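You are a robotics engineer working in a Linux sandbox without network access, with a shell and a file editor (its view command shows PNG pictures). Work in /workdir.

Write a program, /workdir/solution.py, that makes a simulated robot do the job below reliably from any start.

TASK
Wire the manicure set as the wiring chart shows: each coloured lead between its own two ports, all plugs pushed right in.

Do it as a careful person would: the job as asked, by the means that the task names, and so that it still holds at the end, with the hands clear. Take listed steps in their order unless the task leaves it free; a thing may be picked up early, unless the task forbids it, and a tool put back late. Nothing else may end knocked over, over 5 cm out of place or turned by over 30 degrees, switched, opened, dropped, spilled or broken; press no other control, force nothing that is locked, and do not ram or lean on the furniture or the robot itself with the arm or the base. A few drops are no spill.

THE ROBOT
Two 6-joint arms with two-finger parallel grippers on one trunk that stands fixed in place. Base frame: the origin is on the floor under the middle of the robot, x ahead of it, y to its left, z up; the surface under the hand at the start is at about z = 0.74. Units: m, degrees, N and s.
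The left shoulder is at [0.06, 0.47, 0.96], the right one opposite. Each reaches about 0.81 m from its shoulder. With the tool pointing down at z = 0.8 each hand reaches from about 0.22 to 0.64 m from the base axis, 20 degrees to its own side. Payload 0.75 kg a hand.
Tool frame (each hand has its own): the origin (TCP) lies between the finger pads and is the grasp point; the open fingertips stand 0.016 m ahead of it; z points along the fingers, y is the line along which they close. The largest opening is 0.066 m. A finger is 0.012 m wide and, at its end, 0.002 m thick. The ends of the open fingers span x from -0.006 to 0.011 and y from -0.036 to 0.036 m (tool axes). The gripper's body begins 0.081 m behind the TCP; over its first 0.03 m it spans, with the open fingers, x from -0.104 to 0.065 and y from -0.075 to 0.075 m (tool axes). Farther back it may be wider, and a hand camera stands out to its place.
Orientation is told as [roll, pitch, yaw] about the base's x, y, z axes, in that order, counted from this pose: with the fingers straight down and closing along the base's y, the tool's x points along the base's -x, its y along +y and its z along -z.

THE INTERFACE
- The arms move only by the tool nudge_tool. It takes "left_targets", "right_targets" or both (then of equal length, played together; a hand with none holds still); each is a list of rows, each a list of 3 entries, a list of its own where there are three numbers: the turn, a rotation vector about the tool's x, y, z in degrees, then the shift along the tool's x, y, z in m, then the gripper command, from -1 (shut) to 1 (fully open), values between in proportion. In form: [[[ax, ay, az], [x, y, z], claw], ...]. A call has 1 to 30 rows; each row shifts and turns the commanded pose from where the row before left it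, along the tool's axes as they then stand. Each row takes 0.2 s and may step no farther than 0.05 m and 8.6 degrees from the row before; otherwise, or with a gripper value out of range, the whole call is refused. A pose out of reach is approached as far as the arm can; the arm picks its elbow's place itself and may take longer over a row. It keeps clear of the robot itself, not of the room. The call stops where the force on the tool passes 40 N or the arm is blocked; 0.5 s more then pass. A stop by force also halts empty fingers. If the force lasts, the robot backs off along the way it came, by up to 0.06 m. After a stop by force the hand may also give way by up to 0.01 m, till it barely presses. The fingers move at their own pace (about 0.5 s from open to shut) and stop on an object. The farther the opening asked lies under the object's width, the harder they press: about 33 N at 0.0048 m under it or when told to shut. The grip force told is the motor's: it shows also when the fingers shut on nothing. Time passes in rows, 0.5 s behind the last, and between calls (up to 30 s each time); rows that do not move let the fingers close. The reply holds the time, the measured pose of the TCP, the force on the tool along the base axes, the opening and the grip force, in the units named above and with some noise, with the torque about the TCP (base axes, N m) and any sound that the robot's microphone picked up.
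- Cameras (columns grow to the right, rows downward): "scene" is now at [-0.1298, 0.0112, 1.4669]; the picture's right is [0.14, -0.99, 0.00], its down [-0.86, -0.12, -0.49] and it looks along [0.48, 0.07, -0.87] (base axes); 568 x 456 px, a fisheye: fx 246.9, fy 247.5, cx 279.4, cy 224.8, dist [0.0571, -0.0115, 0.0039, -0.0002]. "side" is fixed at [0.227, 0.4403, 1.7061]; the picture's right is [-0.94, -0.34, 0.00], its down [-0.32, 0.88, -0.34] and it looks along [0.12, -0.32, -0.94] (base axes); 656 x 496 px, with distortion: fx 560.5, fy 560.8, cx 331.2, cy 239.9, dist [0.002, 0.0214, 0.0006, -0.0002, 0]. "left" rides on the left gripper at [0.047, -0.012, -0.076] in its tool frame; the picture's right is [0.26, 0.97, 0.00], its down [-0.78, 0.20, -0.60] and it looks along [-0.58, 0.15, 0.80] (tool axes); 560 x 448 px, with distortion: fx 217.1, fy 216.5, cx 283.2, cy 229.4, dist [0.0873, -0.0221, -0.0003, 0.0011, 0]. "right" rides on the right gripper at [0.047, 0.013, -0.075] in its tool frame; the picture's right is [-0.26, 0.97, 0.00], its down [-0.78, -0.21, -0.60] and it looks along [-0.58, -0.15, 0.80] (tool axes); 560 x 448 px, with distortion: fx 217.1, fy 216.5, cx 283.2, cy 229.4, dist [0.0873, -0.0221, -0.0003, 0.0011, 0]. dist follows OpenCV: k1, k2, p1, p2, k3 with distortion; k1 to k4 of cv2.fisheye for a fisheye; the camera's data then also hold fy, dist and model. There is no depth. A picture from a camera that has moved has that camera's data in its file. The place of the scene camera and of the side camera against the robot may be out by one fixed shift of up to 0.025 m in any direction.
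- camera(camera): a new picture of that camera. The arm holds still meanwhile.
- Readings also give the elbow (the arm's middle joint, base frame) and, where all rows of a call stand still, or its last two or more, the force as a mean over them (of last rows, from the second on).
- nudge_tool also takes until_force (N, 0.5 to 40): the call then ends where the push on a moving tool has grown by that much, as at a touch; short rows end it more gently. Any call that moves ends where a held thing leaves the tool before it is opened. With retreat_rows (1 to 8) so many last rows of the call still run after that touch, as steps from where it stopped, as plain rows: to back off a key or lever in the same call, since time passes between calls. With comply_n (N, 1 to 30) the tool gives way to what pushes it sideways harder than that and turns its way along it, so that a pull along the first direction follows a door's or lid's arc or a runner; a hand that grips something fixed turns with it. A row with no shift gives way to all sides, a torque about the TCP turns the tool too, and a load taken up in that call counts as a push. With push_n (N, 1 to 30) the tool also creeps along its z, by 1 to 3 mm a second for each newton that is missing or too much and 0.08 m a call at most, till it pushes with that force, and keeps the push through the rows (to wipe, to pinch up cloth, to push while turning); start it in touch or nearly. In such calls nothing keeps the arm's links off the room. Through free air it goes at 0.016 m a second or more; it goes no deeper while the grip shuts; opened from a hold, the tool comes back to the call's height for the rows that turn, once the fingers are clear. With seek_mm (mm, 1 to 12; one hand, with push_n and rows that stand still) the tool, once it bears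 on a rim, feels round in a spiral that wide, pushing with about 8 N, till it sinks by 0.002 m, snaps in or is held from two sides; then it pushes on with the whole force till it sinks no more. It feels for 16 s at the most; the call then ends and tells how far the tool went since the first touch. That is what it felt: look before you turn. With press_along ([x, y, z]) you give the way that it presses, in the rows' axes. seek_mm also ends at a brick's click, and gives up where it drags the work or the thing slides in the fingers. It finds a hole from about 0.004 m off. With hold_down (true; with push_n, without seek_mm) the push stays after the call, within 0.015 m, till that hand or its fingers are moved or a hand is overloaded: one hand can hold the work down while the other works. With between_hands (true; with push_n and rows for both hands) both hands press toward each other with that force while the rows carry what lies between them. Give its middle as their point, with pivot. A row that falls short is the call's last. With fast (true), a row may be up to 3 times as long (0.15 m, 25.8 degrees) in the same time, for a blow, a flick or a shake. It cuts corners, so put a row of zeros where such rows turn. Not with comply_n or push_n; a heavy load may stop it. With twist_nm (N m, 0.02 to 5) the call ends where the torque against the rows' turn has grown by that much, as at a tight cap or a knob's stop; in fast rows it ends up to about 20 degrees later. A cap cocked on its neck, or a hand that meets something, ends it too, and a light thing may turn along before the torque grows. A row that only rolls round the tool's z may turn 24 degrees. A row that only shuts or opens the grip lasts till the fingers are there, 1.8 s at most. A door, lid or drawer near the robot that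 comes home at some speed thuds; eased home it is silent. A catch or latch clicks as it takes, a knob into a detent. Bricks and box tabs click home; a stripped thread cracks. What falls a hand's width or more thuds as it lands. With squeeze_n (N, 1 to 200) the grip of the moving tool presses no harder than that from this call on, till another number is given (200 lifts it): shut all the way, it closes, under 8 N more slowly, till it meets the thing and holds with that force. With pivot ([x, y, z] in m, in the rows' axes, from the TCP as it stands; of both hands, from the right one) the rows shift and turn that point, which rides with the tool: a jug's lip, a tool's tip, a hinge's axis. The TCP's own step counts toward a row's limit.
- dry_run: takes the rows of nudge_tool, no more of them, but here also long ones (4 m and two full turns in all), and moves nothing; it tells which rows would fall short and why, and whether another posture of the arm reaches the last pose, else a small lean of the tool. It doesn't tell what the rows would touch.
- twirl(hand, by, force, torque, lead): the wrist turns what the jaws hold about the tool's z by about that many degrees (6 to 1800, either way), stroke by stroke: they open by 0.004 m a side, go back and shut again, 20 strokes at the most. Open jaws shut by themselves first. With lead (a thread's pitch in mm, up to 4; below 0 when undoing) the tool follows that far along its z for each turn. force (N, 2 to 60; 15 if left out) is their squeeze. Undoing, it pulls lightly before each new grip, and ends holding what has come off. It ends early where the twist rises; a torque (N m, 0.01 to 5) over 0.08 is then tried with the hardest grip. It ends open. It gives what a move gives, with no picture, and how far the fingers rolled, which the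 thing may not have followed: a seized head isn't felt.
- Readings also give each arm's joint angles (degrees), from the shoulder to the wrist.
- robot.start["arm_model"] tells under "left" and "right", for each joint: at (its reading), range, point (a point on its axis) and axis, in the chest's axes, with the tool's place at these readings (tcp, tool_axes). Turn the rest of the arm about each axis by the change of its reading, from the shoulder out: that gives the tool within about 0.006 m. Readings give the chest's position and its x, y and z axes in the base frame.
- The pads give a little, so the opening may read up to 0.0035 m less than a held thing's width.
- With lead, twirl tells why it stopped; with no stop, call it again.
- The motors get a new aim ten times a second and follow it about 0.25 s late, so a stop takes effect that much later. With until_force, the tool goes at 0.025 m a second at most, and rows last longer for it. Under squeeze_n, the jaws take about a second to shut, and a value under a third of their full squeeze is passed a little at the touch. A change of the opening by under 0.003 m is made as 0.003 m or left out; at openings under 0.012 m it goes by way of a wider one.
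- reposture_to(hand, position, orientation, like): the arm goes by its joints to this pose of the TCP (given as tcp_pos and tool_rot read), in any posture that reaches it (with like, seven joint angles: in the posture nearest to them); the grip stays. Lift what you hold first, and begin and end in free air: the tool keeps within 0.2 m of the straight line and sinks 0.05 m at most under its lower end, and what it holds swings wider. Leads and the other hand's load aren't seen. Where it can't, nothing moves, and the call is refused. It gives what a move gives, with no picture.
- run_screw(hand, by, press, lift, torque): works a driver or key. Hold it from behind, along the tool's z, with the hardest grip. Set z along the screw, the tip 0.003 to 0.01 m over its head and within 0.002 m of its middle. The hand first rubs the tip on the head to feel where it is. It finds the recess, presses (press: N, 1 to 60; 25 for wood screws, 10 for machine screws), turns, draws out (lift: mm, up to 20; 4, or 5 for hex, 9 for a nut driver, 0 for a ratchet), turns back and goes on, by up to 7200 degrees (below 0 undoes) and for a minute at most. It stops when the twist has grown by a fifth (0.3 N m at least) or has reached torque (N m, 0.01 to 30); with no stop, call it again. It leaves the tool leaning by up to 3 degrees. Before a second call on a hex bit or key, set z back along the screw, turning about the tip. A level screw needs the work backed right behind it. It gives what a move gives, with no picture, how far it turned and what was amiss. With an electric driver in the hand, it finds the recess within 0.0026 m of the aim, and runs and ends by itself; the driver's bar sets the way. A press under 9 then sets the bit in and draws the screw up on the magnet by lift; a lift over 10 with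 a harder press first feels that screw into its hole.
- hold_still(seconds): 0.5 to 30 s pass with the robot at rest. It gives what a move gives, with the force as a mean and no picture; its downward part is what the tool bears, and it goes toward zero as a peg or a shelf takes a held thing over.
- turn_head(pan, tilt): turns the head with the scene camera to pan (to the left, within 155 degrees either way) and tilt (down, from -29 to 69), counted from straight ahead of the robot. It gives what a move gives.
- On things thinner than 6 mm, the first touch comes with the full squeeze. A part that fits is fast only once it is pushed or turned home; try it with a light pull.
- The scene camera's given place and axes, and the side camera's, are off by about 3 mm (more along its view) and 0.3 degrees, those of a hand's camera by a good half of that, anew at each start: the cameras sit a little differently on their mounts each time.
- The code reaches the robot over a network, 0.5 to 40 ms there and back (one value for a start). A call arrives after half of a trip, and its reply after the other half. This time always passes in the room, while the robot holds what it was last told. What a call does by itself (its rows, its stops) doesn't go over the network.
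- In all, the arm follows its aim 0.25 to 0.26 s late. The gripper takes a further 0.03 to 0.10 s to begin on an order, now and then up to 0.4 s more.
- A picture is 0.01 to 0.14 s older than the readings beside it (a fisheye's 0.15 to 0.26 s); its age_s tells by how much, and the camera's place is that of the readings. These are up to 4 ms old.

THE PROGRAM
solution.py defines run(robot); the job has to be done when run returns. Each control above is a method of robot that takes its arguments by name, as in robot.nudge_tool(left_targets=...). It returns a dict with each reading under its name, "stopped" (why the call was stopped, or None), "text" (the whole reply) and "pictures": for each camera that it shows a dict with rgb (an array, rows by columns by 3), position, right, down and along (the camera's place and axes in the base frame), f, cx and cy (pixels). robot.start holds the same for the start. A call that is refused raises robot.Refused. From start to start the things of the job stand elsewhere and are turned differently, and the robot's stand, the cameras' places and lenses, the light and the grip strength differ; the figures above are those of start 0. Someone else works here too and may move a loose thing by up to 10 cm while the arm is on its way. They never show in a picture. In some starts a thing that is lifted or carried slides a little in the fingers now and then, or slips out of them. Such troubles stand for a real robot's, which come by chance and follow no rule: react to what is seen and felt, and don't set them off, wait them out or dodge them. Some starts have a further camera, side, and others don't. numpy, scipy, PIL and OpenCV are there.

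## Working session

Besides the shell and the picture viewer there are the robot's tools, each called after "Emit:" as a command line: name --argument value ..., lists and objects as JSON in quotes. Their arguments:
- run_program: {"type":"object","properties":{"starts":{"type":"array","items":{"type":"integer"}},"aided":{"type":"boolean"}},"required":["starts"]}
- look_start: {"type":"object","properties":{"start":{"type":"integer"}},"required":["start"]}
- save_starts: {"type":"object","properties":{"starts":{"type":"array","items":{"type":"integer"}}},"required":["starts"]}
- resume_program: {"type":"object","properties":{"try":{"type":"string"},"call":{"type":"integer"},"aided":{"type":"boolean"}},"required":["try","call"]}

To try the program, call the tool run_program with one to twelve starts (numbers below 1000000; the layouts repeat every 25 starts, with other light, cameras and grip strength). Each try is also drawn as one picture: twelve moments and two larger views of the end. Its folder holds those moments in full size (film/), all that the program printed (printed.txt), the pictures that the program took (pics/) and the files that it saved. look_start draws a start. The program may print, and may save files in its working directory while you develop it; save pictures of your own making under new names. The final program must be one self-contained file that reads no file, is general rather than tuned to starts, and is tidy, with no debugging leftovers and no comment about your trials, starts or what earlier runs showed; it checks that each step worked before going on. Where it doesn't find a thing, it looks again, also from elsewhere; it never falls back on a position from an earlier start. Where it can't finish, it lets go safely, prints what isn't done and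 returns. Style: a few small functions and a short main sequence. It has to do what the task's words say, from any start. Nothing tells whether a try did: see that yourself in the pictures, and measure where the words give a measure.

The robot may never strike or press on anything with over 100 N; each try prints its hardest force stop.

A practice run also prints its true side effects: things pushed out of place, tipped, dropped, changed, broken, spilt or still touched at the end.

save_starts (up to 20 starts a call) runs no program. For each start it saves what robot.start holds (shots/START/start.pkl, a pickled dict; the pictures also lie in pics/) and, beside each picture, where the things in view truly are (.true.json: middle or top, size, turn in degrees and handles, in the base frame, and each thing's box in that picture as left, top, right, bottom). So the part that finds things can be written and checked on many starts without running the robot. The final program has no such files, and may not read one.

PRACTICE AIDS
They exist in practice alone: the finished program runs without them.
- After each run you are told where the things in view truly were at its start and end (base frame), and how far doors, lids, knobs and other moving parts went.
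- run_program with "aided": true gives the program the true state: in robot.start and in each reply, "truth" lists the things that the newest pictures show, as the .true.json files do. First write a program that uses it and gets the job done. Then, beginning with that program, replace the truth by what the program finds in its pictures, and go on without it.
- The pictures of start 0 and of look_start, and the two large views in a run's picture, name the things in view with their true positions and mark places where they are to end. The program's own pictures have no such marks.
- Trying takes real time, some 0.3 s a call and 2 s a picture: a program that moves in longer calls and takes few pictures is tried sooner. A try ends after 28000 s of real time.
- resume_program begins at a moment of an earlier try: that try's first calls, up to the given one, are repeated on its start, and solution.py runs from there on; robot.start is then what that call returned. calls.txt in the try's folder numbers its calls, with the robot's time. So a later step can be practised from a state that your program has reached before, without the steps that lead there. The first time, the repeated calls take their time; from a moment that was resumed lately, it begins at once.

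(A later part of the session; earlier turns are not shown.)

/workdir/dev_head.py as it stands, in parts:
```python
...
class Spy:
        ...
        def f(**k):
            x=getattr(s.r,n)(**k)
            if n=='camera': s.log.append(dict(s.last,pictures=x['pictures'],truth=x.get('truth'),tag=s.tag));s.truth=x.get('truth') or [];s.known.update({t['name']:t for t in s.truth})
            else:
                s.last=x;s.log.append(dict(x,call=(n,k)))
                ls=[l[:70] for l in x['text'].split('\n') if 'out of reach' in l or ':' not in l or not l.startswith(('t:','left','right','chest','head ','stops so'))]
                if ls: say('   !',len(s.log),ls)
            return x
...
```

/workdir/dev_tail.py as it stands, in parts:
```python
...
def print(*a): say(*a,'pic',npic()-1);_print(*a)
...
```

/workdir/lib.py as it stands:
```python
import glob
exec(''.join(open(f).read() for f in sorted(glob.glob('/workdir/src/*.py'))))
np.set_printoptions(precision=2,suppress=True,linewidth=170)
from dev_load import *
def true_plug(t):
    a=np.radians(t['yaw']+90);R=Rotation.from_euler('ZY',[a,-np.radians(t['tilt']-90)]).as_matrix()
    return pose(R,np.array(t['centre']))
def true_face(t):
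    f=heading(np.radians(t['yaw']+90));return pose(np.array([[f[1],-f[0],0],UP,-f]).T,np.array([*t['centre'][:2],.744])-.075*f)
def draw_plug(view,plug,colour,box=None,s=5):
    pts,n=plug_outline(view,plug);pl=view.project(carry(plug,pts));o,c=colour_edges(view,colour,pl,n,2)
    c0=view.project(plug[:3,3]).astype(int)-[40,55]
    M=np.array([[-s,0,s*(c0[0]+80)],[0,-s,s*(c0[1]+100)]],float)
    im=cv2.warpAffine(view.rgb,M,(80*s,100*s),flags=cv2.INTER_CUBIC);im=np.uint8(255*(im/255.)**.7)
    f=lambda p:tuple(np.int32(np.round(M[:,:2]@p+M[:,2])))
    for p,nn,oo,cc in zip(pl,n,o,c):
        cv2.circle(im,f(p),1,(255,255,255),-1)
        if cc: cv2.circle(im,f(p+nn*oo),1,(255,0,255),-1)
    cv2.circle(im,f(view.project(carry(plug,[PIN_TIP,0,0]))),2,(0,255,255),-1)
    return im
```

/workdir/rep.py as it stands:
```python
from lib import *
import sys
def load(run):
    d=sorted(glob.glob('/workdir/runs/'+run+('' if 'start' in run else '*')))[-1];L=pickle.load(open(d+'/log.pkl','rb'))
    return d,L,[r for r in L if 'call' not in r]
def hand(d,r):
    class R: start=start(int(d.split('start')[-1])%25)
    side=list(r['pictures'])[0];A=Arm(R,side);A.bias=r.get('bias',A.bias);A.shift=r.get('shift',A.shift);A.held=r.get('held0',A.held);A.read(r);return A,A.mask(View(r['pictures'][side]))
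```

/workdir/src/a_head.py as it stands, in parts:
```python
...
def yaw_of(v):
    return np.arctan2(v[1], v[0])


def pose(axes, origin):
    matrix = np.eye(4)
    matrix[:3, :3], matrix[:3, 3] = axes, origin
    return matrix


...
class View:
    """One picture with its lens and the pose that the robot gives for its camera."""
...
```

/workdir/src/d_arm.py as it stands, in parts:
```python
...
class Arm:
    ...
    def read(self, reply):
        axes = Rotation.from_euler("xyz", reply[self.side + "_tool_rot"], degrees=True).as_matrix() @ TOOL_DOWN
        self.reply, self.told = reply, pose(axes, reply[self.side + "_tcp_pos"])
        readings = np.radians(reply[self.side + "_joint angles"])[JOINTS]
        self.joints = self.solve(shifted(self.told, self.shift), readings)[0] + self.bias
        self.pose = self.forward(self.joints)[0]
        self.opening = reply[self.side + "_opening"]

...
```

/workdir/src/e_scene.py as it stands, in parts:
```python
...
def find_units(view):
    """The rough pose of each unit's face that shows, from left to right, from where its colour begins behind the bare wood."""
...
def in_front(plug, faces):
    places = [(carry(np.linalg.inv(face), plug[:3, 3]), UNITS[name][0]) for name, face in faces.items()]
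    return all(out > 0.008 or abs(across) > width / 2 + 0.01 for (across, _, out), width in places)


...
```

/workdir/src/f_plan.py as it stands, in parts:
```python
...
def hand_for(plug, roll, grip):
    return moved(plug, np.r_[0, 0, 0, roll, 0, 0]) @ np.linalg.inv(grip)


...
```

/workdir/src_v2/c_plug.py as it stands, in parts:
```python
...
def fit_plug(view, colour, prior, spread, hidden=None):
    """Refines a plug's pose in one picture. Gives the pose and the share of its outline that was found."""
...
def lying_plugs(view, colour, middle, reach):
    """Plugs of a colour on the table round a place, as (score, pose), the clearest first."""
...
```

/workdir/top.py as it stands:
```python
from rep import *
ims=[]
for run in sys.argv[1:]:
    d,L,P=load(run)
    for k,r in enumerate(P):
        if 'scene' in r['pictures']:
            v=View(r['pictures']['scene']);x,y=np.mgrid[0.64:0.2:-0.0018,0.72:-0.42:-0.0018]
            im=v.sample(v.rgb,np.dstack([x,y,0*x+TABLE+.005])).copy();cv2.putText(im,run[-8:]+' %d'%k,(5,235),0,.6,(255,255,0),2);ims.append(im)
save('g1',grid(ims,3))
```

View /workdir/v/g1.png

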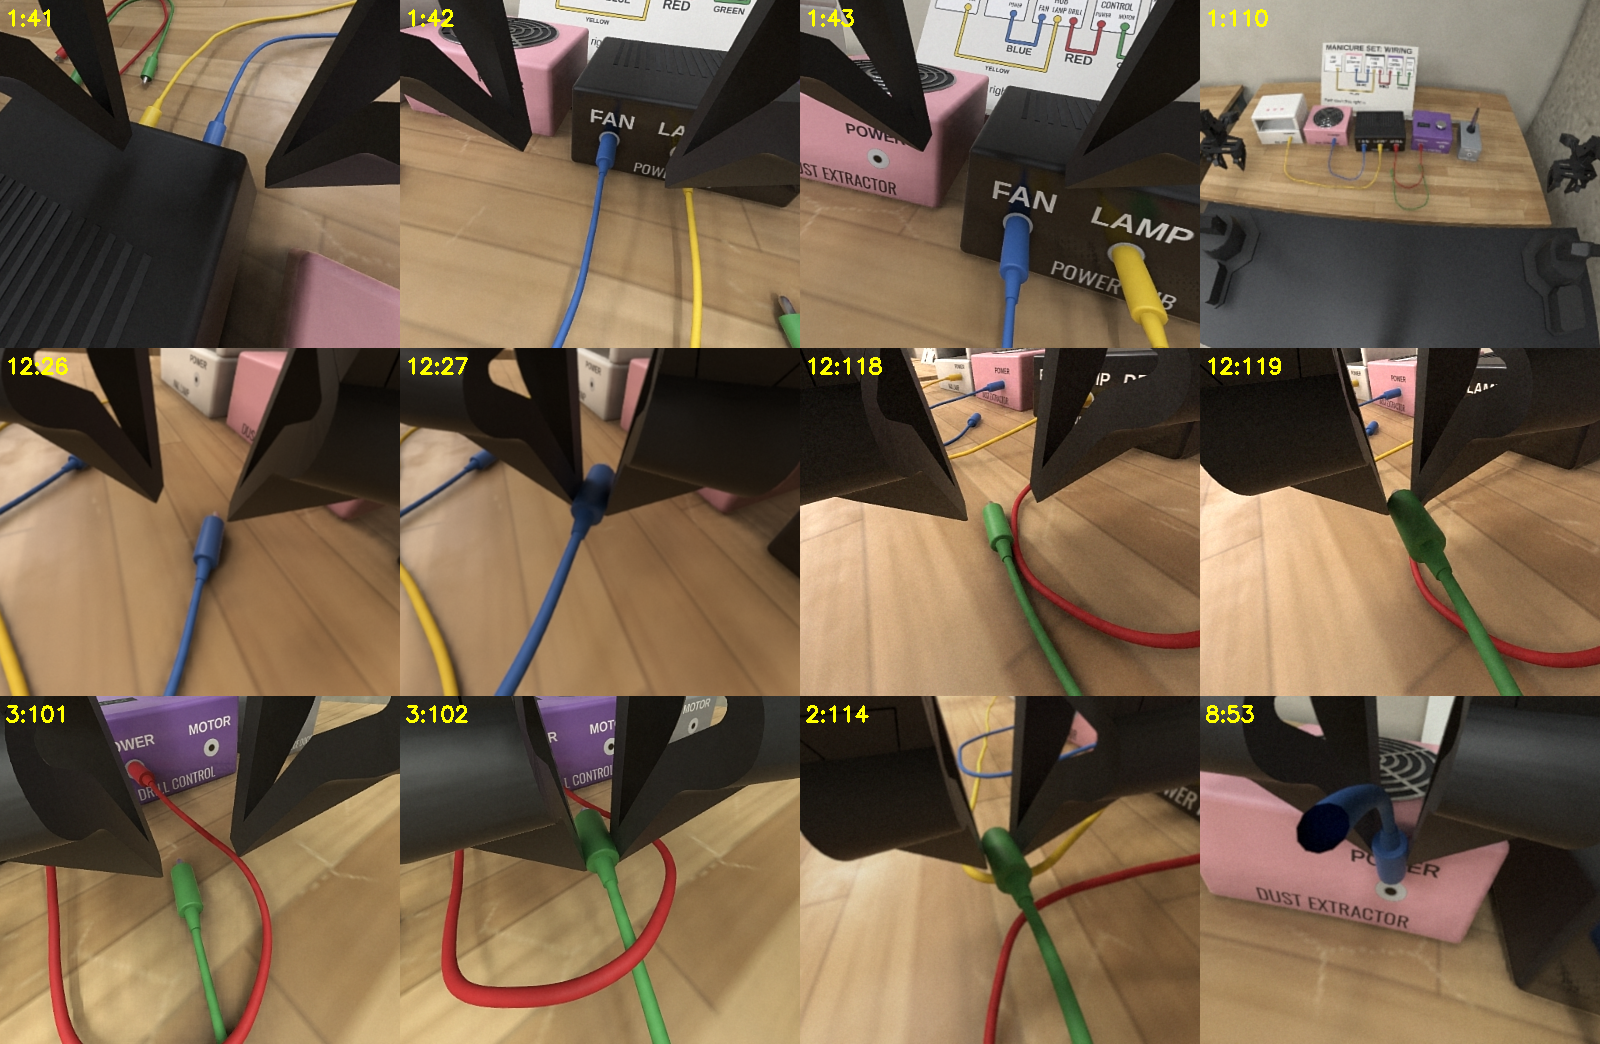

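```bash
cd /workdir && cat > t26.py <<'E'
from rep import *
np.set_printoptions(precision=1)
rows=[]
for run in sorted(glob.glob('runs/021*')):
    d,L,P=load(run[5:]);out=[]
    for k,r in enumerate(P):
        if 'plug' in r and k+1<len(P) and 'held' in P[k+1] and 'face' not in P[k+1]:
            A,v=hand(d,r);ins=[q for q in P[:k] if q.get('tag')=='inspect' and 'face' in q][-1]
            i=[j for j,q in enumerate(L) if q is P[k+1]][0];A.read(L[i-2]);z=(A.pose@P[k+1]['held'])[2,3]-.747
            p0=r['plug'].copy();loose=fit_plug(v,r['colour'],p0,[.02,.02,.02,.01,.04,.15])[0]
            same=list(ins['pictures'])[0]==A.side
            rows.append((z*1e3,(r['plug'][2,3]-.747)*1e3,(loose[2,3]-.747)*1e3,(ins['face'][2,3]-.744)*1e3 if same else np.nan,(A.pose[2,3]-hand_for(r['plug'],0,P[k+1]['held'])[2,3])*1e3))
            out.append('%s %.0f/%.0f/%.0f'%(A.side[0],rows[-1][0],rows[-1][2],rows[-1][3]))
    print(run[9:],'  '.join(out))
R=np.array(rows);print(np.nanmean(R[:,:1]-R[:,1:4],0),np.nanstd(R[:,:1]-R[:,1:4],0))
d,L,P=load('021_start1');v=View(P[39]['pictures']['scene']);F=find_units(v);print({n:(f[:2,3].round(3),round(np.degrees(yaw_of(-f[:3,2])))) for n,f in F.items()})
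for s,p in lying_plugs(v,'blue',np.array([.42,.15,.747]),(.24,.6)):print(s,p[:2,3]*1e3,np.degrees(yaw_of(p[:3,0])),in_front(p,F))
print([(t['name'],t['centre'],t['yaw']) for t in P[39]['truth'] if t['name'] in('blue plug','power hub')])
v=View(P[110]['pictures']['scene']);print([(s,p[:2,3]) for s,p in lying_plugs(v,'green',np.array([.42,.15,.747]),(.24,.6))],[(t['centre']) for t in P[110]['truth'] if t['name']=='green plug'])
E
python t26.py; python top.py 021_start1
```

```text
start0 l 1/0/1  l 1/-0/1  l 2/1/-0  l 2/1/0  l -1/-1/1  r -0/-1/-0  r 1/1/-0  r 0/-1/-1
start1 l 0/-0/0  l 1/-0/0  l 2/0/-0  l 2/2/1  r -0/-2/-1  r 0/-1/-0  r 2/1/0  r -0/-3/-0
start12 l 2/1/2  l 1/-0/-0  l 0/1/-0  l 3/-0/1  r 4/-0/-2  r 4/-1/-1  r 2/1/-0  l 1/0/2
start2 l 1/0/2  l 2/1/2  l 1/-1/-1  l 1/1/-0  r 1/-1/-0  r 2/-1/-1  r 1/-3/0  r 4/3/0
start3 l 4/1/2  l 1/-0/2  l 1/-0/-0  l 1/1/0  l 4/2/2  r 1/0/-2  r -0/-0/-0  r 1/-0/-0  r 0/-1/0  l 3/1/2
start8 l 1/0/0  l 2/-0/1  l 1/-0/-1  l -1/-0/-2  l 1/1/-1  r -1/-2/-0  r 0/-2/-0  r 1/-2/-2  r 1/-3/-0
[1.5 1.4 1.2] [1.1 1.2 1.4]
{'NAIL LAMP': (array([0.5, 0.5]), 3), 'DUST EXTRACTOR': (array([0.5, 0.3]), 0), 'POWER HUB': (array([0.5, 0. ]), 0), 'DRILL CONTROL': (array([ 0.5, -0.1]), 0), 'HANDPIECE DOCK': (array([ 0.5, -0.3]), -6)}
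0.6746302 [522. 136.] -172.5 True
0.57362264 [448. 308.] 22.5 True
0.31471625 [500. 134.] -172.5 True
[('blue plug', [0.438, 0.299, 0.747], -72.0), ('blue plug', [0.487, 0.127, 0.78], -88.0)]
[] [[0.411, 0.007, 0.747], [0.442, -0.096, 0.747]]
```

```bash
cd /workdir && wc -l src/*.py && cat src/a_head.py src/b_face.py
```

```text
  106 src/a_head.py
  157 src/b_face.py
  131 src/c_plug.py
  152 src/d_arm.py
   84 src/e_scene.py
  113 src/f_plan.py
   42 src/f_trim.py
  141 src/g_take.py
  158 src/h_plug_in.py
  133 src/i_main.py
 1217 total
"""Wires the manicure set: finds each lead's plugs, carries them to their ports and pushes them home."""
from collections import Counter
from contextlib import suppress
from functools import lru_cache
from itertools import product

import cv2
import numpy as np
from scipy.optimize import least_squares
from scipy.spatial.transform import Rotation

TABLE = 0.74
UP = np.array([0.0, 0.0, 1.0])
TOOL_DOWN = np.diag([-1.0, 1.0, -1.0])


class Trouble(Exception):
    """A step did not work."""


# ---------------------------------------------------------------- geometry

def unit(v):
    return v / np.linalg.norm(v, axis=-1, keepdims=True)


def turn(vector):
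    return Rotation.from_rotvec(vector).as_matrix()


def turn_of(matrix):
    return Rotation.from_matrix(matrix).as_rotvec()


def heading(yaw):
    return np.array([np.cos(yaw), np.sin(yaw), 0.0])


def yaw_of(v):
    return np.arctan2(v[1], v[0])


def pose(axes, origin):
    matrix = np.eye(4)
    matrix[:3, :3], matrix[:3, 3] = axes, origin
    return matrix


def carry(matrix, points):
    return np.asarray(points) @ matrix[:3, :3].T + matrix[:3, 3]


def moved(matrix, step):
    """The pose shifted by step[:3] and turned by step[3:], both in its own axes."""
    return matrix @ pose(turn(step[3:]), step[:3])


def shifted(matrix, offset):
    return pose(matrix[:3, :3], matrix[:3, 3] + offset)


def distance(one, other):
    return np.linalg.norm(one[:3, 3] - other[:3, 3])


def step_between(start, end):
    relative = np.linalg.inv(start) @ end
    return np.r_[relative[:3, 3], turn_of(relative[:3, :3])]


class View:
    """One picture with its lens and the pose that the robot gives for its camera."""

    def __init__(self, picture):
        self.rgb = picture["rgb"]
        self.grey = self.rgb[..., 1].astype(np.float32)
        axes = np.array([picture["right"], picture["down"], picture["along"]]).T
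        self.pose = pose(Rotation.from_matrix(axes).as_matrix(), picture["position"])
        self.focal = np.array([picture["f"], picture.get("fy", picture["f"])])
        self.centre = np.array([picture["cx"], picture["cy"]])
        self.dist = np.array(picture.get("dist", np.zeros(5)), float)
        self.fisheye = picture.get("model") == "fisheye"
        self.free = np.ones(self.grey.shape, np.uint8)

    def pixels(self, points):
        """Pixels of points given in the camera's own axes."""
        depth = np.maximum(points[..., 2], 1e-4)
        x, y, d = points[..., 0] / depth, points[..., 1] / depth, self.dist
        if self.fisheye:
            radius = np.hypot(x, y) + 1e-12
            a = np.arctan(radius)
            k = a * (1 + d[0] * a ** 2 + d[1] * a ** 4 + d[2] * a ** 6 + d[3] * a ** 8) / radius
            return np.stack([x * k, y * k], -1) * self.focal + self.centre
        r2 = np.minimum(x * x + y * y, 3.5)
        k = 1 + d[0] * r2 + d[1] * r2 ** 2 + d[4] * r2 ** 3
        bent = [x * k + 2 * d[2] * x * y + d[3] * (r2 + 2 * x * x), y * k + d[2] * (r2 + 2 * y * y) + 2 * d[3] * x * y]
        return np.stack(bent, -1) * self.focal + self.centre

    def project(self, points):
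        return self.pixels(carry(np.linalg.inv(self.pose), points))

    def sample(self, image, points):
        """The image's values at a grid of points given in the base frame."""
        at = self.project(points).astype(np.float32)
        return cv2.remap(image, at[..., 0], at[..., 1], cv2.INTER_LINEAR)


# ---------------------------------------------------------------- the units' front faces
# Face axes: to the right, up, and out towards the robot, from the middle of the lower edge.

PORT_HEIGHT, RING_RADIUS, HOLE_RADIUS = 0.036, 0.009, 0.0035
# Lettering in mm: baseline, height, and where one letter gives way to the next, counted from the word's middle.
WORDS = {
    "POWER": (53.4, 9.0, [-23.4, -15.4, -6.1, 6.4, 14.5, 23.3]),
    "MOTOR": (53.3, 9.2, [-23.6, -13.4, -3.3, 4.2, 14.3, 23.7]),
    "FAN": (50.6, 13.6, [-18.0, -8.6, 5.2, 17.9]),
    "LAMP": (51.6, 12.1, [-23.1, -13.8, -1.3, 12.1, 23.5]),
    "DRILL": (51.8, 11.4, [-23.4, -12.0, -0.3, 3.9, 14.1, 23.9]),
    "NAIL LAMP": (3.0, 13.6, [-30.9, -23.2, -14.9, -11.2, -3.8, -1.3, 4.4, 12.7, 22.6, 30.6]),
    "DUST EXTRACTOR": (3.2, 12.7, [-49.5, -41.5, -33.5, -26.3, -19.7, -16.1, -10.3, -2.8, 3.8, 11.4, 18.9, 26.9, 33.0, 41.5, 49.4]),
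    "POWER HUB": (3.5, 12.7, [-34.2, -27.1, -19.0, -7.7, -1.5, 6.3, 9.7, 17.9, 26.4, 34.5]),
    "DRILL CONTROL": (3.1, 12.8, [-43.7, -35.6, -27.8, -24.2, -17.7, -10.9, -8.9, -0.9, 7.5, 15.2, 21.9, 29.3, 37.8, 44.5]),
    "HANDPIECE DOCK": (5.4, 9.2, [-35.8, -30.0, -24.1, -18.7, -12.5, -7.1, -4.7, -0.3, 5.7, 10.3, 12.6, 18.5, 24.3, 30.1, 35.6]),
}
STROKE = {"label": 0.14, "name": 0.115}
GAP = {"label": 0.13, "name": 0.125}
# The ports from left to right, as the chart has them too: unit, label, place along the face.
PORTS = [("NAIL LAMP", "POWER", 0.05), ("DUST EXTRACTOR", "POWER", 0.035),
         ("POWER HUB", "FAN", -0.06), ("POWER HUB", "LAMP", 0.0), ("POWER HUB", "DRILL", 0.06),
         ("DRILL CONTROL", "POWER", -0.04), ("DRILL CONTROL", "MOTOR", 0.04), ("HANDPIECE DOCK", "MOTOR", 0.0)]
DARK_INK = ("NAIL LAMP", "DUST EXTRACTOR")
CELL = 0.0005


@lru_cache(None)
def glyph(letter, stroke):
    """A letter's ink, 100 pixels each way, with a blank border."""
    ink = np.zeros((200, 200), np.uint8)
    cv2.putText(ink, letter, (25, 160), cv2.FONT_HERSHEY_SIMPLEX, 4, 255, round(110 * stroke))
    x, y, w, h = cv2.boundingRect(ink) if ink.any() else (0, 0, 1, 1)
    return np.pad(cv2.resize(ink[y:y + h, x:x + w], (100, 100)), 1).astype(np.float32) / 255


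def word_ink(text, kind, u, v, blur):
    """The blurred ink of a word on a regular grid of places, in mm."""
    baseline, height, edges = WORDS[text]
    fine_u, fine_v = np.meshgrid(np.arange(u.min() - 6, u.max() + 6, 0.125), np.arange(v.min() - 6, v.max() + 6, 0.125))
    ink, gap = 0, GAP[kind] * height
    for letter, left, right in zip(text, edges, edges[1:]):
        across = (fine_u - left - gap / 2) / (right - left - gap) * 100 + 0.5
        down = (baseline + height - fine_v) / height * 100 + 0.5
        ink = ink + cv2.remap(glyph(letter, STROKE[kind]), np.float32(across), np.float32(down), cv2.INTER_LINEAR)
    return cv2.GaussianBlur(ink, (0, 0), blur * 8)[48::4, 48::4][:u.shape[0], :u.shape[1]]


@lru_cache(None)
def face_marks(name, blur):
    """Each word and ring of a face as a grid of points with its blurred layers of ink."""
    marks, labels = [], [(label, place) for owner, label, place in PORTS if owner == name]
    for text, place in labels + [(name, 0.0)]:
        baseline, height, edges = WORDS[text]
        u, v = np.meshgrid(np.arange(edges[0] - 1.5, edges[-1] + 1.5, 0.5), baseline + np.arange(-1.5, height + 2, 0.5))
        ink = word_ink(text, "name" if text == name else "label", u, v, blur)
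        marks.append((np.stack([u / 1e3 + place, v / 1e3, 0 * u], -1), [-ink if name in DARK_INK else ink]))
    for _, place in labels:
        u, v = np.meshgrid(*[np.arange(-0.012, 0.0121, CELL)] * 2)
        hole, ring = (1 / (1 + np.exp((np.hypot(u, v) - r) * 1700 / blur)) for r in (HOLE_RADIUS, RING_RADIUS))
        marks.append((np.stack([u + place, v + PORT_HEIGHT, 0 * u], -1), [-hole, ring]))
    return marks


def mark_equations(view, face, points, layers, blur):
    """Normal equations for the face's pose from one mark, and how well the mark matches."""
    world = carry(face, points)
    seen = view.sample(view.free * np.float32(1), world) > 0.99
    grey = view.sample(view.grey, world)
    if blur > 0.7:
        sigma = np.sqrt(blur ** 2 - 0.7 ** 2) / (1e3 * CELL)
        grey = cv2.GaussianBlur(grey * seen, (0, 0), sigma) / (cv2.GaussianBlur(np.float32(seen), (0, 0), sigma) + 1e-6)
    if seen.sum() < 150 or layers[0][seen].std() + layers[-1][seen].std() < 0.12:
        return None
    spots, grey = points[seen], grey[seen]
    offset = (spots[:, :2] - spots[:, :2].mean(0)) * 100
    shading = np.c_[np.ones(len(spots)), offset, offset[:, 0] ** 2]
    basis = np.c_[np.array([layer[seen] for layer in layers]).T, shading]
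    fit = np.linalg.lstsq(basis, grey, rcond=None)[0]
    residual = grey - basis @ fit
    unexplained = grey - shading @ np.linalg.lstsq(shading, grey, rcond=None)[0]
    match = np.sqrt(max(0, 1 - residual.var() / (unexplained.var() + 1))) * (fit[0] > 0 or len(layers) > 1)
    dv, du = (slope[seen] / CELL for slope in np.gradient(sum(a * layer for a, layer in zip(fit, layers))))
    sight = spots - carry(np.linalg.inv(face), view.pose[:3, 3])
    slope = np.c_[du, dv, -(du * sight[:, 0] + dv * sight[:, 1]) / sight[:, 2]]
    jacobian = -np.c_[slope, np.cross(spots, slope)]
    jacobian -= basis @ np.linalg.lstsq(basis, jacobian, rcond=None)[0]
    noise = residual.var() + 1
    weight = match ** 4 / (1 + residual ** 2 / (4 * noise)) / (noise * 25 * blur ** 2)
    return jacobian.T * weight @ jacobian, jacobian.T * weight @ residual, match, seen.sum()


def align_face(view, name, face, prior, stiffness, blurs=(2.5, 2.5, 2.5, 1.5, 1.5, 1.5, 0.8, 0.8, 0.8, 0.8)):
    """Refines a face's pose in one picture. Gives the pose, its information, the match and the area seen."""
    for blur in blurs:
        parts = [mark_equations(view, face, *mark, blur) for mark in face_marks(name, blur)]
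        parts = [part for part in parts if part]
        if not parts:
            return face, stiffness, 0.0, 0.0
        information = stiffness + sum(part[0] for part in parts)
        pull = sum(part[1] for part in parts) + stiffness @ step_between(face, prior)
        face = moved(face, np.linalg.solve(information, pull))
    area = sum(part[3] for part in parts)
    return face, information, sum(part[2] * part[3] for part in parts) / area, area * CELL ** 2



def detail(image, seen):
    """The strokes in a picture of 1 mm cells, without its shading."""
    fine, coarse = (cv2.GaussianBlur(image * seen, (0, 0), s) / (cv2.GaussianBlur(seen, (0, 0), s) + 1e-6) for s in (0.9, 3))
    return np.float32((fine - coarse) * seen)


@lru_cache(None)
def face_template(name):
    ink, support = np.zeros((2, 70, 201), np.float32)
    for points, layers in face_marks(name, 0.8):
        columns, rows = (np.round(points[..., :2] * 1e3).astype(int) + [100, 0]).T
        ink[rows, columns] = (layers[0] + sum(layers[1:]) * (0.0 if name in DARK_INK else 0.8)).T
        support[rows, columns] = 1
    return detail(ink, support), support


def face_guesses(view, name, guess, reach, twist):
    """The best places for a face round a guess, by correlation at several depths and slants."""
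    ink, support = face_template(name)
    margin, found = round(reach * 1e3), []
    u, v = np.meshgrid(np.arange(-100 - margin, 101 + margin), np.arange(-margin, 70 + margin))
    grid, eye = np.stack([u, v, 0 * u], -1) / 1e3, carry(np.linalg.inv(guess), view.pose[:3, 3])
    pivot = pose(np.eye(3), [np.clip(eye[0], -0.06, 0.06), PORT_HEIGHT, 0])
    slants = np.arange(-twist, twist + 0.01, 0.05)
    for depth, yaw, roll in product(np.linspace(-reach, reach, 2 * round(reach / 0.01) + 1) * 0.8, slants, slants):
        plane = moved(guess @ pivot, np.r_[depth * unit(eye - pivot[:3, 3]), 0, yaw, roll]) @ np.linalg.inv(pivot)
        at = view.project(carry(plane, grid[::5, ::5])).astype(np.float32)
        at = cv2.remap(at, np.float32(u - u[0, 0]) / 5, np.float32(v - v[0, 0]) / 5, cv2.INTER_LINEAR, borderValue=(-999, -999))
        seen = cv2.remap(view.free, at, None, cv2.INTER_NEAREST).astype(np.float32)
        strokes = detail(np.log(cv2.remap(view.grey, at, None, cv2.INTER_LINEAR) + 10), seen)
        strokes /= np.sqrt(cv2.GaussianBlur(strokes ** 2, (0, 0), 4) + 0.03 ** 2)
        agreement, own, other = (cv2.matchTemplate(a, b, cv2.TM_CCORR)
                                 for a, b in ((strokes, ink), (seen, ink ** 2), (strokes ** 2, support)))
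        score = agreement / np.sqrt((own + 2) * (other + 50)) * np.maximum(own, 0) ** 0.15
        _, best, _, (column, row) = cv2.minMaxLoc(score)
        found.append((best, moved(plane, np.r_[column - margin, row - margin, 0, 0, 0, 0] / 1e3)))
    return [face for _, face in sorted(found, key=lambda item: -item[0])]


def find_face(view, name, guess, reach, twist=0.05):
    """A face's pose in one picture and its match, from a guess that may be out by reach."""
    stiffness = np.diag(1 / np.array([reach, reach, reach, 0.05, twist + 0.02, twist + 0.02]) ** 2)
    best = guess, 0.0, 0.0
    for start in face_guesses(view, name, guess, reach, twist)[:3]:
        face, _, match, area = align_face(view, name, start, guess, stiffness, (1.5, 1.5, 1.5, 0.8, 0.8, 0.8))
        best = max(best, (face, match, area), key=lambda fit: fit[1])
        if match > 0.8:
            break
    return best
```

```bash
cd /workdir && cat src/c_plug.py src/d_arm.py
```

```text
# ---------------------------------------------------------------- colours and plugs
# Plug axes: x towards the pin, from the middle of the body.

WOOD = np.array([0.25, -0.38])
# Log red/green and log blue/green, counted from the wood's.
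CHROMA = {"yellow": (-0.03, -0.7), "green": (-0.65, -0.25), "red": (0.85, 0.25), "blue": (-0.55, 0.72),
          "pink": (0.13, 0.33), "purple": (0.15, 0.72), "neutral": (-0.2, 0.33), "wood": (0.0, 0.0)}
LEADS = {"yellow": (0.3, 0.7, -1), "green": (-0.8, 1, -0.2), "red": (1, -1, 0), "blue": (-1, 0, 1)}
PLUG_RADIUS, BODY_END, PIN_TIP = 0.007, 0.014, 0.024
MAP_CELL = 0.002
PLUG_PARTS = [[(BODY_END, 0.0068), (0.0, 0.0069), (-BODY_END, 0.0069)], [(-BODY_END, 0.00395), (-0.025, 0.00255)]]


@lru_cache(4)
def chroma(view):
    smooth = np.log(cv2.GaussianBlur(np.float32(view.rgb), (0, 0), 0.6) + 4)
    ratios = np.float32(smooth[..., ::2] - smooth[..., 1:2] - WOOD)
    x, y = np.mgrid[0.3:0.52:0.004, -0.35:0.65:0.004]
    table = view.sample(np.dstack([ratios, view.grey * view.free]), np.dstack([x, y, 0 * x + TABLE])).reshape(-1, 3)
    wood = table[(np.linalg.norm(table[:, :2], axis=1) < 0.45) & (table[:, 2] > 60), :2]
    return ratios - np.median(wood, axis=0) if len(wood) > 100 else ratios


@lru_cache(8)
def tint(view, colour):
    """How much each pixel has of a lead's colour, from 0 to 1."""
    base = np.array(CHROMA["neutral" if colour == "blue" and not view.fisheye else "wood"])
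    way = np.array(CHROMA[colour]) - base
    offset = chroma(view) - base
    along = offset @ way / (way @ way)
    aside = np.abs(offset @ unit(np.array([-way[1], way[0]])))
    fitting = np.clip(3 - 2 * aside / (0.08 + 0.2 * np.abs(along)), 0, 1)
    return np.float32(np.clip((along - 0.2) / 0.6, 0, 1) * fitting * np.clip(view.rgb.max(-1) / 15 - 1, 0, 1))


def hide_leads(view):
    """Masks the leads in a picture, but not their dim reflections."""
    bright = view.rgb.max(-1)
    for coloured in (tint(view, colour) > 0.6 for colour in LEADS):
        if coloured.any():
            coloured &= bright > 0.45 * np.median(bright[coloured])
            view.free[cv2.dilate(cv2.erode(np.uint8(coloured), np.ones((2, 2))), np.ones((5, 5))) > 0] = 0


def plug_outline(view, plug):
    """Points on the plug's outline in its own axes, and the outward directions in the picture."""
    points, normals, angles = [], [], np.linspace(0, 2 * np.pi, 36, endpoint=False)
    for part in PLUG_PARTS:
        rims = np.concatenate([np.c_[x + 0 * angles, r * np.cos(angles), r * np.sin(angles)] for x, r in part])
        flat = view.project(carry(plug, rims))
        hull = cv2.convexHull(np.float32(flat), returnPoints=False)[:, 0]
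        hull = np.r_[hull, hull[0]]
        run = np.r_[0, np.cumsum(np.linalg.norm(np.diff(flat[hull], axis=0), axis=1))]
        spaced = np.linspace(0, run[-1], 80 if len(part) > 2 else 40, endpoint=False)
        points.append(np.stack([np.interp(spaced, run, c) for c in rims[hull].T], -1))
        line = view.project(carry(plug, points[-1]))
        normals.append(unit(np.roll(line, -1, 0) - np.roll(line, 1, 0))[:, ::-1] * [1, -1])
    return np.concatenate(points), np.concatenate(normals)


def colour_edges(view, colour, places, normals, reach):
    """How far out from each place the lead's colour ends, in pixels, and whether it does so clearly."""
    steps = np.arange(-reach - 3, reach + 3.1, 0.5)
    at = np.float32(places[:, None] + normals[:, None] * steps[:, None])
    contrast = cv2.GaussianBlur(np.float32(view.rgb @ np.array(LEADS[colour], float)), (0, 0), 0.7)
    contrast, share = (cv2.remap(image, at[..., 0], at[..., 1], cv2.INTER_LINEAR) for image in (contrast, tint(view, colour)))
    fall = contrast[:, 5:-7] - contrast[:, 7:-5]
    clear = (share[:, 2:-10] > 0.45) & (share[:, 12:] < 0.4) & (fall > 2)
    best = np.clip(np.argmax(fall * clear, axis=1), 1, fall.shape[1] - 2)
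    before, peak, after = (fall[np.arange(len(best)), best + i] for i in (-1, 0, 1))
    fraction = np.clip((before - after) / np.minimum(2 * (before + after - 2 * peak), -1e-3), -1, 1)
    return steps[6 + best] + fraction / 2, clear[np.arange(len(best)), best] & (peak >= np.maximum(before, after))


def fit_plug(view, colour, prior, spread, hidden=None):
    """Refines a plug's pose in one picture. Gives the pose and the share of its outline that was found."""
    plug = prior
    for reach in (9, 9, 6, 4, 3, 2, 2, 2):
        points, normals = plug_outline(view, plug)
        places = view.project(carry(plug, points))
        offsets, clear = colour_edges(view, colour, places, normals, reach)
        if hidden:
            clear &= ~hidden(points)
        nudged = [view.project(carry(moved(plug, step), points)) for step in np.eye(6) * 1e-5]
        jacobian = ((np.array(nudged) - places) * normals).sum(-1).T / 1e-5
        weight = clear / (1 + (offsets / (0.25 * reach)) ** 2) / (0.5 * reach) ** 2
        stiffness = np.diag(1 / np.asarray(spread) ** 2)
        pull = jacobian.T * weight @ offsets + stiffness @ step_between(plug, prior)
        plug = moved(plug, np.linalg.solve(jacobian.T * weight @ jacobian + stiffness, pull))
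    return plug, np.mean(clear & (np.abs(offsets) < 1))


def table_grid(middle, reach):
    x, y = np.meshgrid(*[np.arange(m - r, m + r, MAP_CELL) for m, r in zip(middle, reach)], indexing="ij")
    return np.stack([x, y, 0 * x + middle[2]], -1)


def correlate(image, pattern):
    return cv2.filter2D(np.float32(image), -1, np.float32(pattern), borderType=cv2.BORDER_CONSTANT)


@lru_cache(None)
def plug_patterns():
    """For each heading, what a lying plug looks like from above: a coloured body and tail with bare sides."""
    x, y = np.mgrid[-20:21, -20:21] * MAP_CELL
    patterns = {}
    for yaw in np.radians(np.arange(-180, 180, 7.5)):
        along, across = x * np.cos(yaw) + y * np.sin(yaw), np.abs(y * np.cos(yaw) - x * np.sin(yaw))
        body = (np.abs(along) < BODY_END) & (np.abs(across - 0.004) < 0.0022)
        tail = (np.abs(along + 0.025) < 0.011) & (across < 0.0025)
        nose = (np.abs(along - 0.026) < 0.006) & (across < 0.007)
        sides = (np.abs(along + 0.005) < 0.028) & (across < 0.016) & (across > np.where(along < -0.02, 0.006, 0.01))
        parts = zip((body, tail, nose, sides), (0.85, 0.2, -0.4, -0.7))
        patterns[yaw] = cv2.GaussianBlur(np.float32(sum(weight * part / part.sum() for part, weight in parts)), (0, 0), 0.6)
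    return patterns


def lying_plugs(view, colour, middle, reach):
    """Plugs of a colour on the table round a place, as (score, pose), the clearest first."""
    grid = table_grid(middle, np.add(reach, 0.04))
    share = view.sample(tint(view, colour) * view.free, grid)
    scores = np.array([correlate(share, pattern) for pattern in plug_patterns().values()])
    best, found = scores.max(0) * (np.abs(grid - middle)[..., :2] <= reach).all(-1), []
    while best.max() > 0.3:
        at = np.unravel_index(best.argmax(), best.shape)
        yaw = list(plug_patterns())[scores[:, at[0], at[1]].argmax()]
        found.append((best[at], pose(turn(UP * yaw), grid[at])))
        best[np.linalg.norm(grid - grid[at] + 0.008 * heading(yaw), axis=-1) < 0.03] = 0
    return found


# ---------------------------------------------------------------- the arms

JOINTS = [0, 1, 3, 4, 5, 6]
# A joint rests behind its command by its sag, and by its friction against the way that it last moved.
SAG = np.radians([0.0, -0.35, 0.07, 0.0, 0.0, 0.0])
FRICTION = np.radians([0.17, 1.15, 0.56, 0.15, 0.26, 0.17])
STIFFNESS = np.array([250.0, 270.0, 255.0, 115.0, 260.0, 100.0])
OPEN, AJAR, NARROW, SHUT = 1.0, 0.0, -0.34, -1.0
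# Where the right hand's fingers stand in its picture, round a plug and wide open. The left hand's is the mirror image.
FINGERS = {0.0126: [[(381, 448), (291, 186), (293, 172), (420, 190), (495, 193), (560, 240), (900, 448)],
                    [(268, 448), (274, 243), (266, 183), (160, 257), (20, 305), (0, 380), (0, 448)]],
           0.066: [[(503, 448), (350, 183), (350, 153), (560, 155), (640, 155), (720, 160), (900, 448)],
                   [(185, 448), (226, 214), (213, 189), (55, 266), (-110, 305), (-130, 380), (0, 448)]]}
# A held plug shows how far the camera sits to one side; the fingers move by this many pixels for each metre of that.
FINGER_PIXELS = 3300


def tool_axes(yaw, tilt, roll):
    """The fingers lean forward by tilt along the heading yaw, and roll about that heading."""
    return Rotation.from_euler("ZXY", [yaw, roll, -tilt]).as_matrix() @ TOOL_DOWN


class Arm:
    """An arm that truly stands off by a shift, with a bias in each joint. Only told and aim are as the robot has them."""

    def __init__(self, robot, side):
        model = robot.start["arm_model"][side]
        chest = np.array(robot.start["chest position"])
        self.robot, self.side, self.sign = robot, side, 1 if side == "left" else -1
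        self.zero = np.radians(model["at"])[JOINTS]
        self.limits = np.radians(model["range"])[JOINTS].T
        self.points = np.array(model["point"])[JOINTS] + chest
        self.axes = unit(np.array(model["axis"])[JOINTS])
        self.tool = pose(turn(turn_of(np.array(model["tool_axes"]).T)), model["tcp"] + chest)
        self.shift, self.bias, self.way, self.claw = np.zeros(3), np.zeros(6), np.zeros(6), OPEN
        self.read(robot.start)
        self.aim, self.held, self.origin, self.misses = self.told, np.eye(4), None, Counter()
        self.eye = carry(np.linalg.inv(self.told), robot.start["pictures"][side]["position"])

    def read(self, reply):
        axes = Rotation.from_euler("xyz", reply[self.side + "_tool_rot"], degrees=True).as_matrix() @ TOOL_DOWN
        self.reply, self.told = reply, pose(axes, reply[self.side + "_tcp_pos"])
        readings = np.radians(reply[self.side + "_joint angles"])[JOINTS]
        self.joints = self.solve(shifted(self.told, self.shift), readings)[0] + self.bias
        self.pose = self.forward(self.joints)[0]
        self.opening = reply[self.side + "_opening"]

    def holds_plug(self):
        return self.claw == SHUT and 0.01 < self.opening < 0.0138

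    def forward(self, joints):
        """The tool's pose and Jacobian at these joint angles."""
        link, axes, points = pose(np.eye(3), self.shift), [], []
        for axis, point, spin in zip(self.axes, self.points, turn(self.axes * (joints - self.zero)[:, None])):
            axes.append(link[:3, :3] @ axis)
            points.append(carry(link, point))
            link = link @ pose(spin, point - spin @ point)
        tool = link @ self.tool
        return tool, np.c_[np.cross(axes, tool[:3, 3] - points), axes].T

    def as_told(self, joints):
        return shifted(self.forward(joints - self.bias)[0], -self.shift)

    def solve(self, target, joints):
        """The joint angles for a pose, starting from the given ones, and whether they reach it."""
        for _ in range(40):
            tool, jacobian = self.forward(joints)
            error = np.r_[target[:3, 3] - tool[:3, 3], turn_of(target[:3, :3] @ tool[:3, :3].T)]
            if np.abs(error).max() < 1e-5:
                return joints, True
            step = np.linalg.solve(jacobian.T @ jacobian + 1e-5 * np.eye(6), jacobian.T @ error)
            joints = joints + step / max(1, np.abs(step).max() / 0.4)
        return joints, False

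    def posture(self, target):
        """The joint angles for a pose with the elbow up and the wrist bent down, or None."""
        azimuth = yaw_of(target[:3, 3] - 0.15 * target[:3, 2] - self.points[1])
        spin = (azimuth - yaw_of(np.cross(target[:3, 1], UP)) + np.pi) % (2 * np.pi) - np.pi
        joints, reached = self.solve(target, np.array([-self.sign * azimuth, 0.5, 1.5, 0.0, 0.8, -self.sign * spin]))
        within = ((joints > self.limits[0] + 0.05) & (joints < self.limits[1] - 0.05)).all()
        return joints if reached and within and joints[4] > 0.15 else None

    def send(self, commands, **options):
        """Commands a run of joint angles. Tells whether it ran to its end."""
        rows, last = [], self.aim
        for joints in commands:
            aim = self.as_told(joints)
            step = step_between(last, aim)
            count = int(max(np.linalg.norm(step[:3]) / 0.045, np.linalg.norm(step[3:]) / 0.14)) + 1
            for share in np.arange(count, 0, -1):
                step = step_between(last, aim) / share
                rows.append([np.degrees(step[3:]).round(5).tolist(), step[:3].round(7).tolist(), self.claw])
                last = moved(last, step)
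        for first in range(0, len(rows), 30):
            self.read(self.robot.nudge_tool(**{self.side + "_targets": rows[first:first + 30]}, **options))
            if self.reply["stopped"] or "out of reach" in self.reply["text"]:
                self.aim, self.way = self.told, np.zeros(6)
                return False
        self.aim = last
        return True

    def lag(self):
        return SAG + self.way * FRICTION

    def go(self, *targets, pace=0.025):
        """Moves through the targets in straight lines, allowing for each joint's sag and friction."""
        joints, here, commands = self.joints, self.pose, []
        for target in targets:
            first, end = joints, self.posture(target) if joints[4] > 0 else None
            end = self.solve(target, joints)[0] if end is None else end
            count = int(max(distance(target, here) / pace, np.abs(end - first).max() / (4 * pace))) + 1
            for share in np.arange(1, count + 1) / count:
                between = first + share * (end - first)
                place = here[:3, 3] + share * (target[:3, 3] - here[:3, 3])
                wanted = self.solve(pose(self.forward(between)[0][:3, :3], place), between)[0]
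                joints, self.way = wanted, np.where(np.abs(wanted - joints) > 0.001, np.sign(wanted - joints), self.way)
                commands.append(joints + self.lag())
            here = target
        return self.send(commands)

    def right_wrist(self):
        """Turns the forearm back over if the wrist has come to be bent the other way."""
        joints = self.posture(self.pose)
        if self.joints[4] < 0 and joints is not None:
            self.read(self.robot.reposture_to(hand=self.side, like=np.insert(np.degrees(joints), 2, 0).tolist(),
                                              position=self.reply[self.side + "_tcp_pos"], orientation=self.reply[self.side + "_tool_rot"]))
            self.aim, self.way = self.told, np.zeros(6)

    def creep(self, target):
        """Moves slowly through free air, and learns from where the arm stops what its command truly is."""
        if self.go(target, pace=0.01):
            self.aim = moved(self.aim, 0.7 * step_between(self.aim, self.as_told(self.joints + self.lag())))

    def grip(self, claw):
        """Stops pressing on whatever the hand touches, and moves the fingers."""
        self.claw, self.way = claw, np.zeros(6)
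        if not self.send([self.joints + self.lag()] * 3):
            self.send([self.joints] * 2)

    def look(self):
        return self.mask(View(self.robot.camera(camera=self.side)["pictures"][self.side]))

    def mask(self, view):
        view.pose = self.pose @ np.linalg.inv(self.told) @ view.pose
        (near, narrow), (far, wide) = FINGERS.items()
        for outline in narrow + (self.opening - near) / (far - near) * np.subtract(wide, narrow):
            outline[:, 0] = view.centre[0] - self.sign * (outline[:, 0] - view.centre[0]) + FINGER_PIXELS * self.held[1, 3]
            cv2.fillPoly(view.free, [np.int32(outline)], 0)
        return view
```

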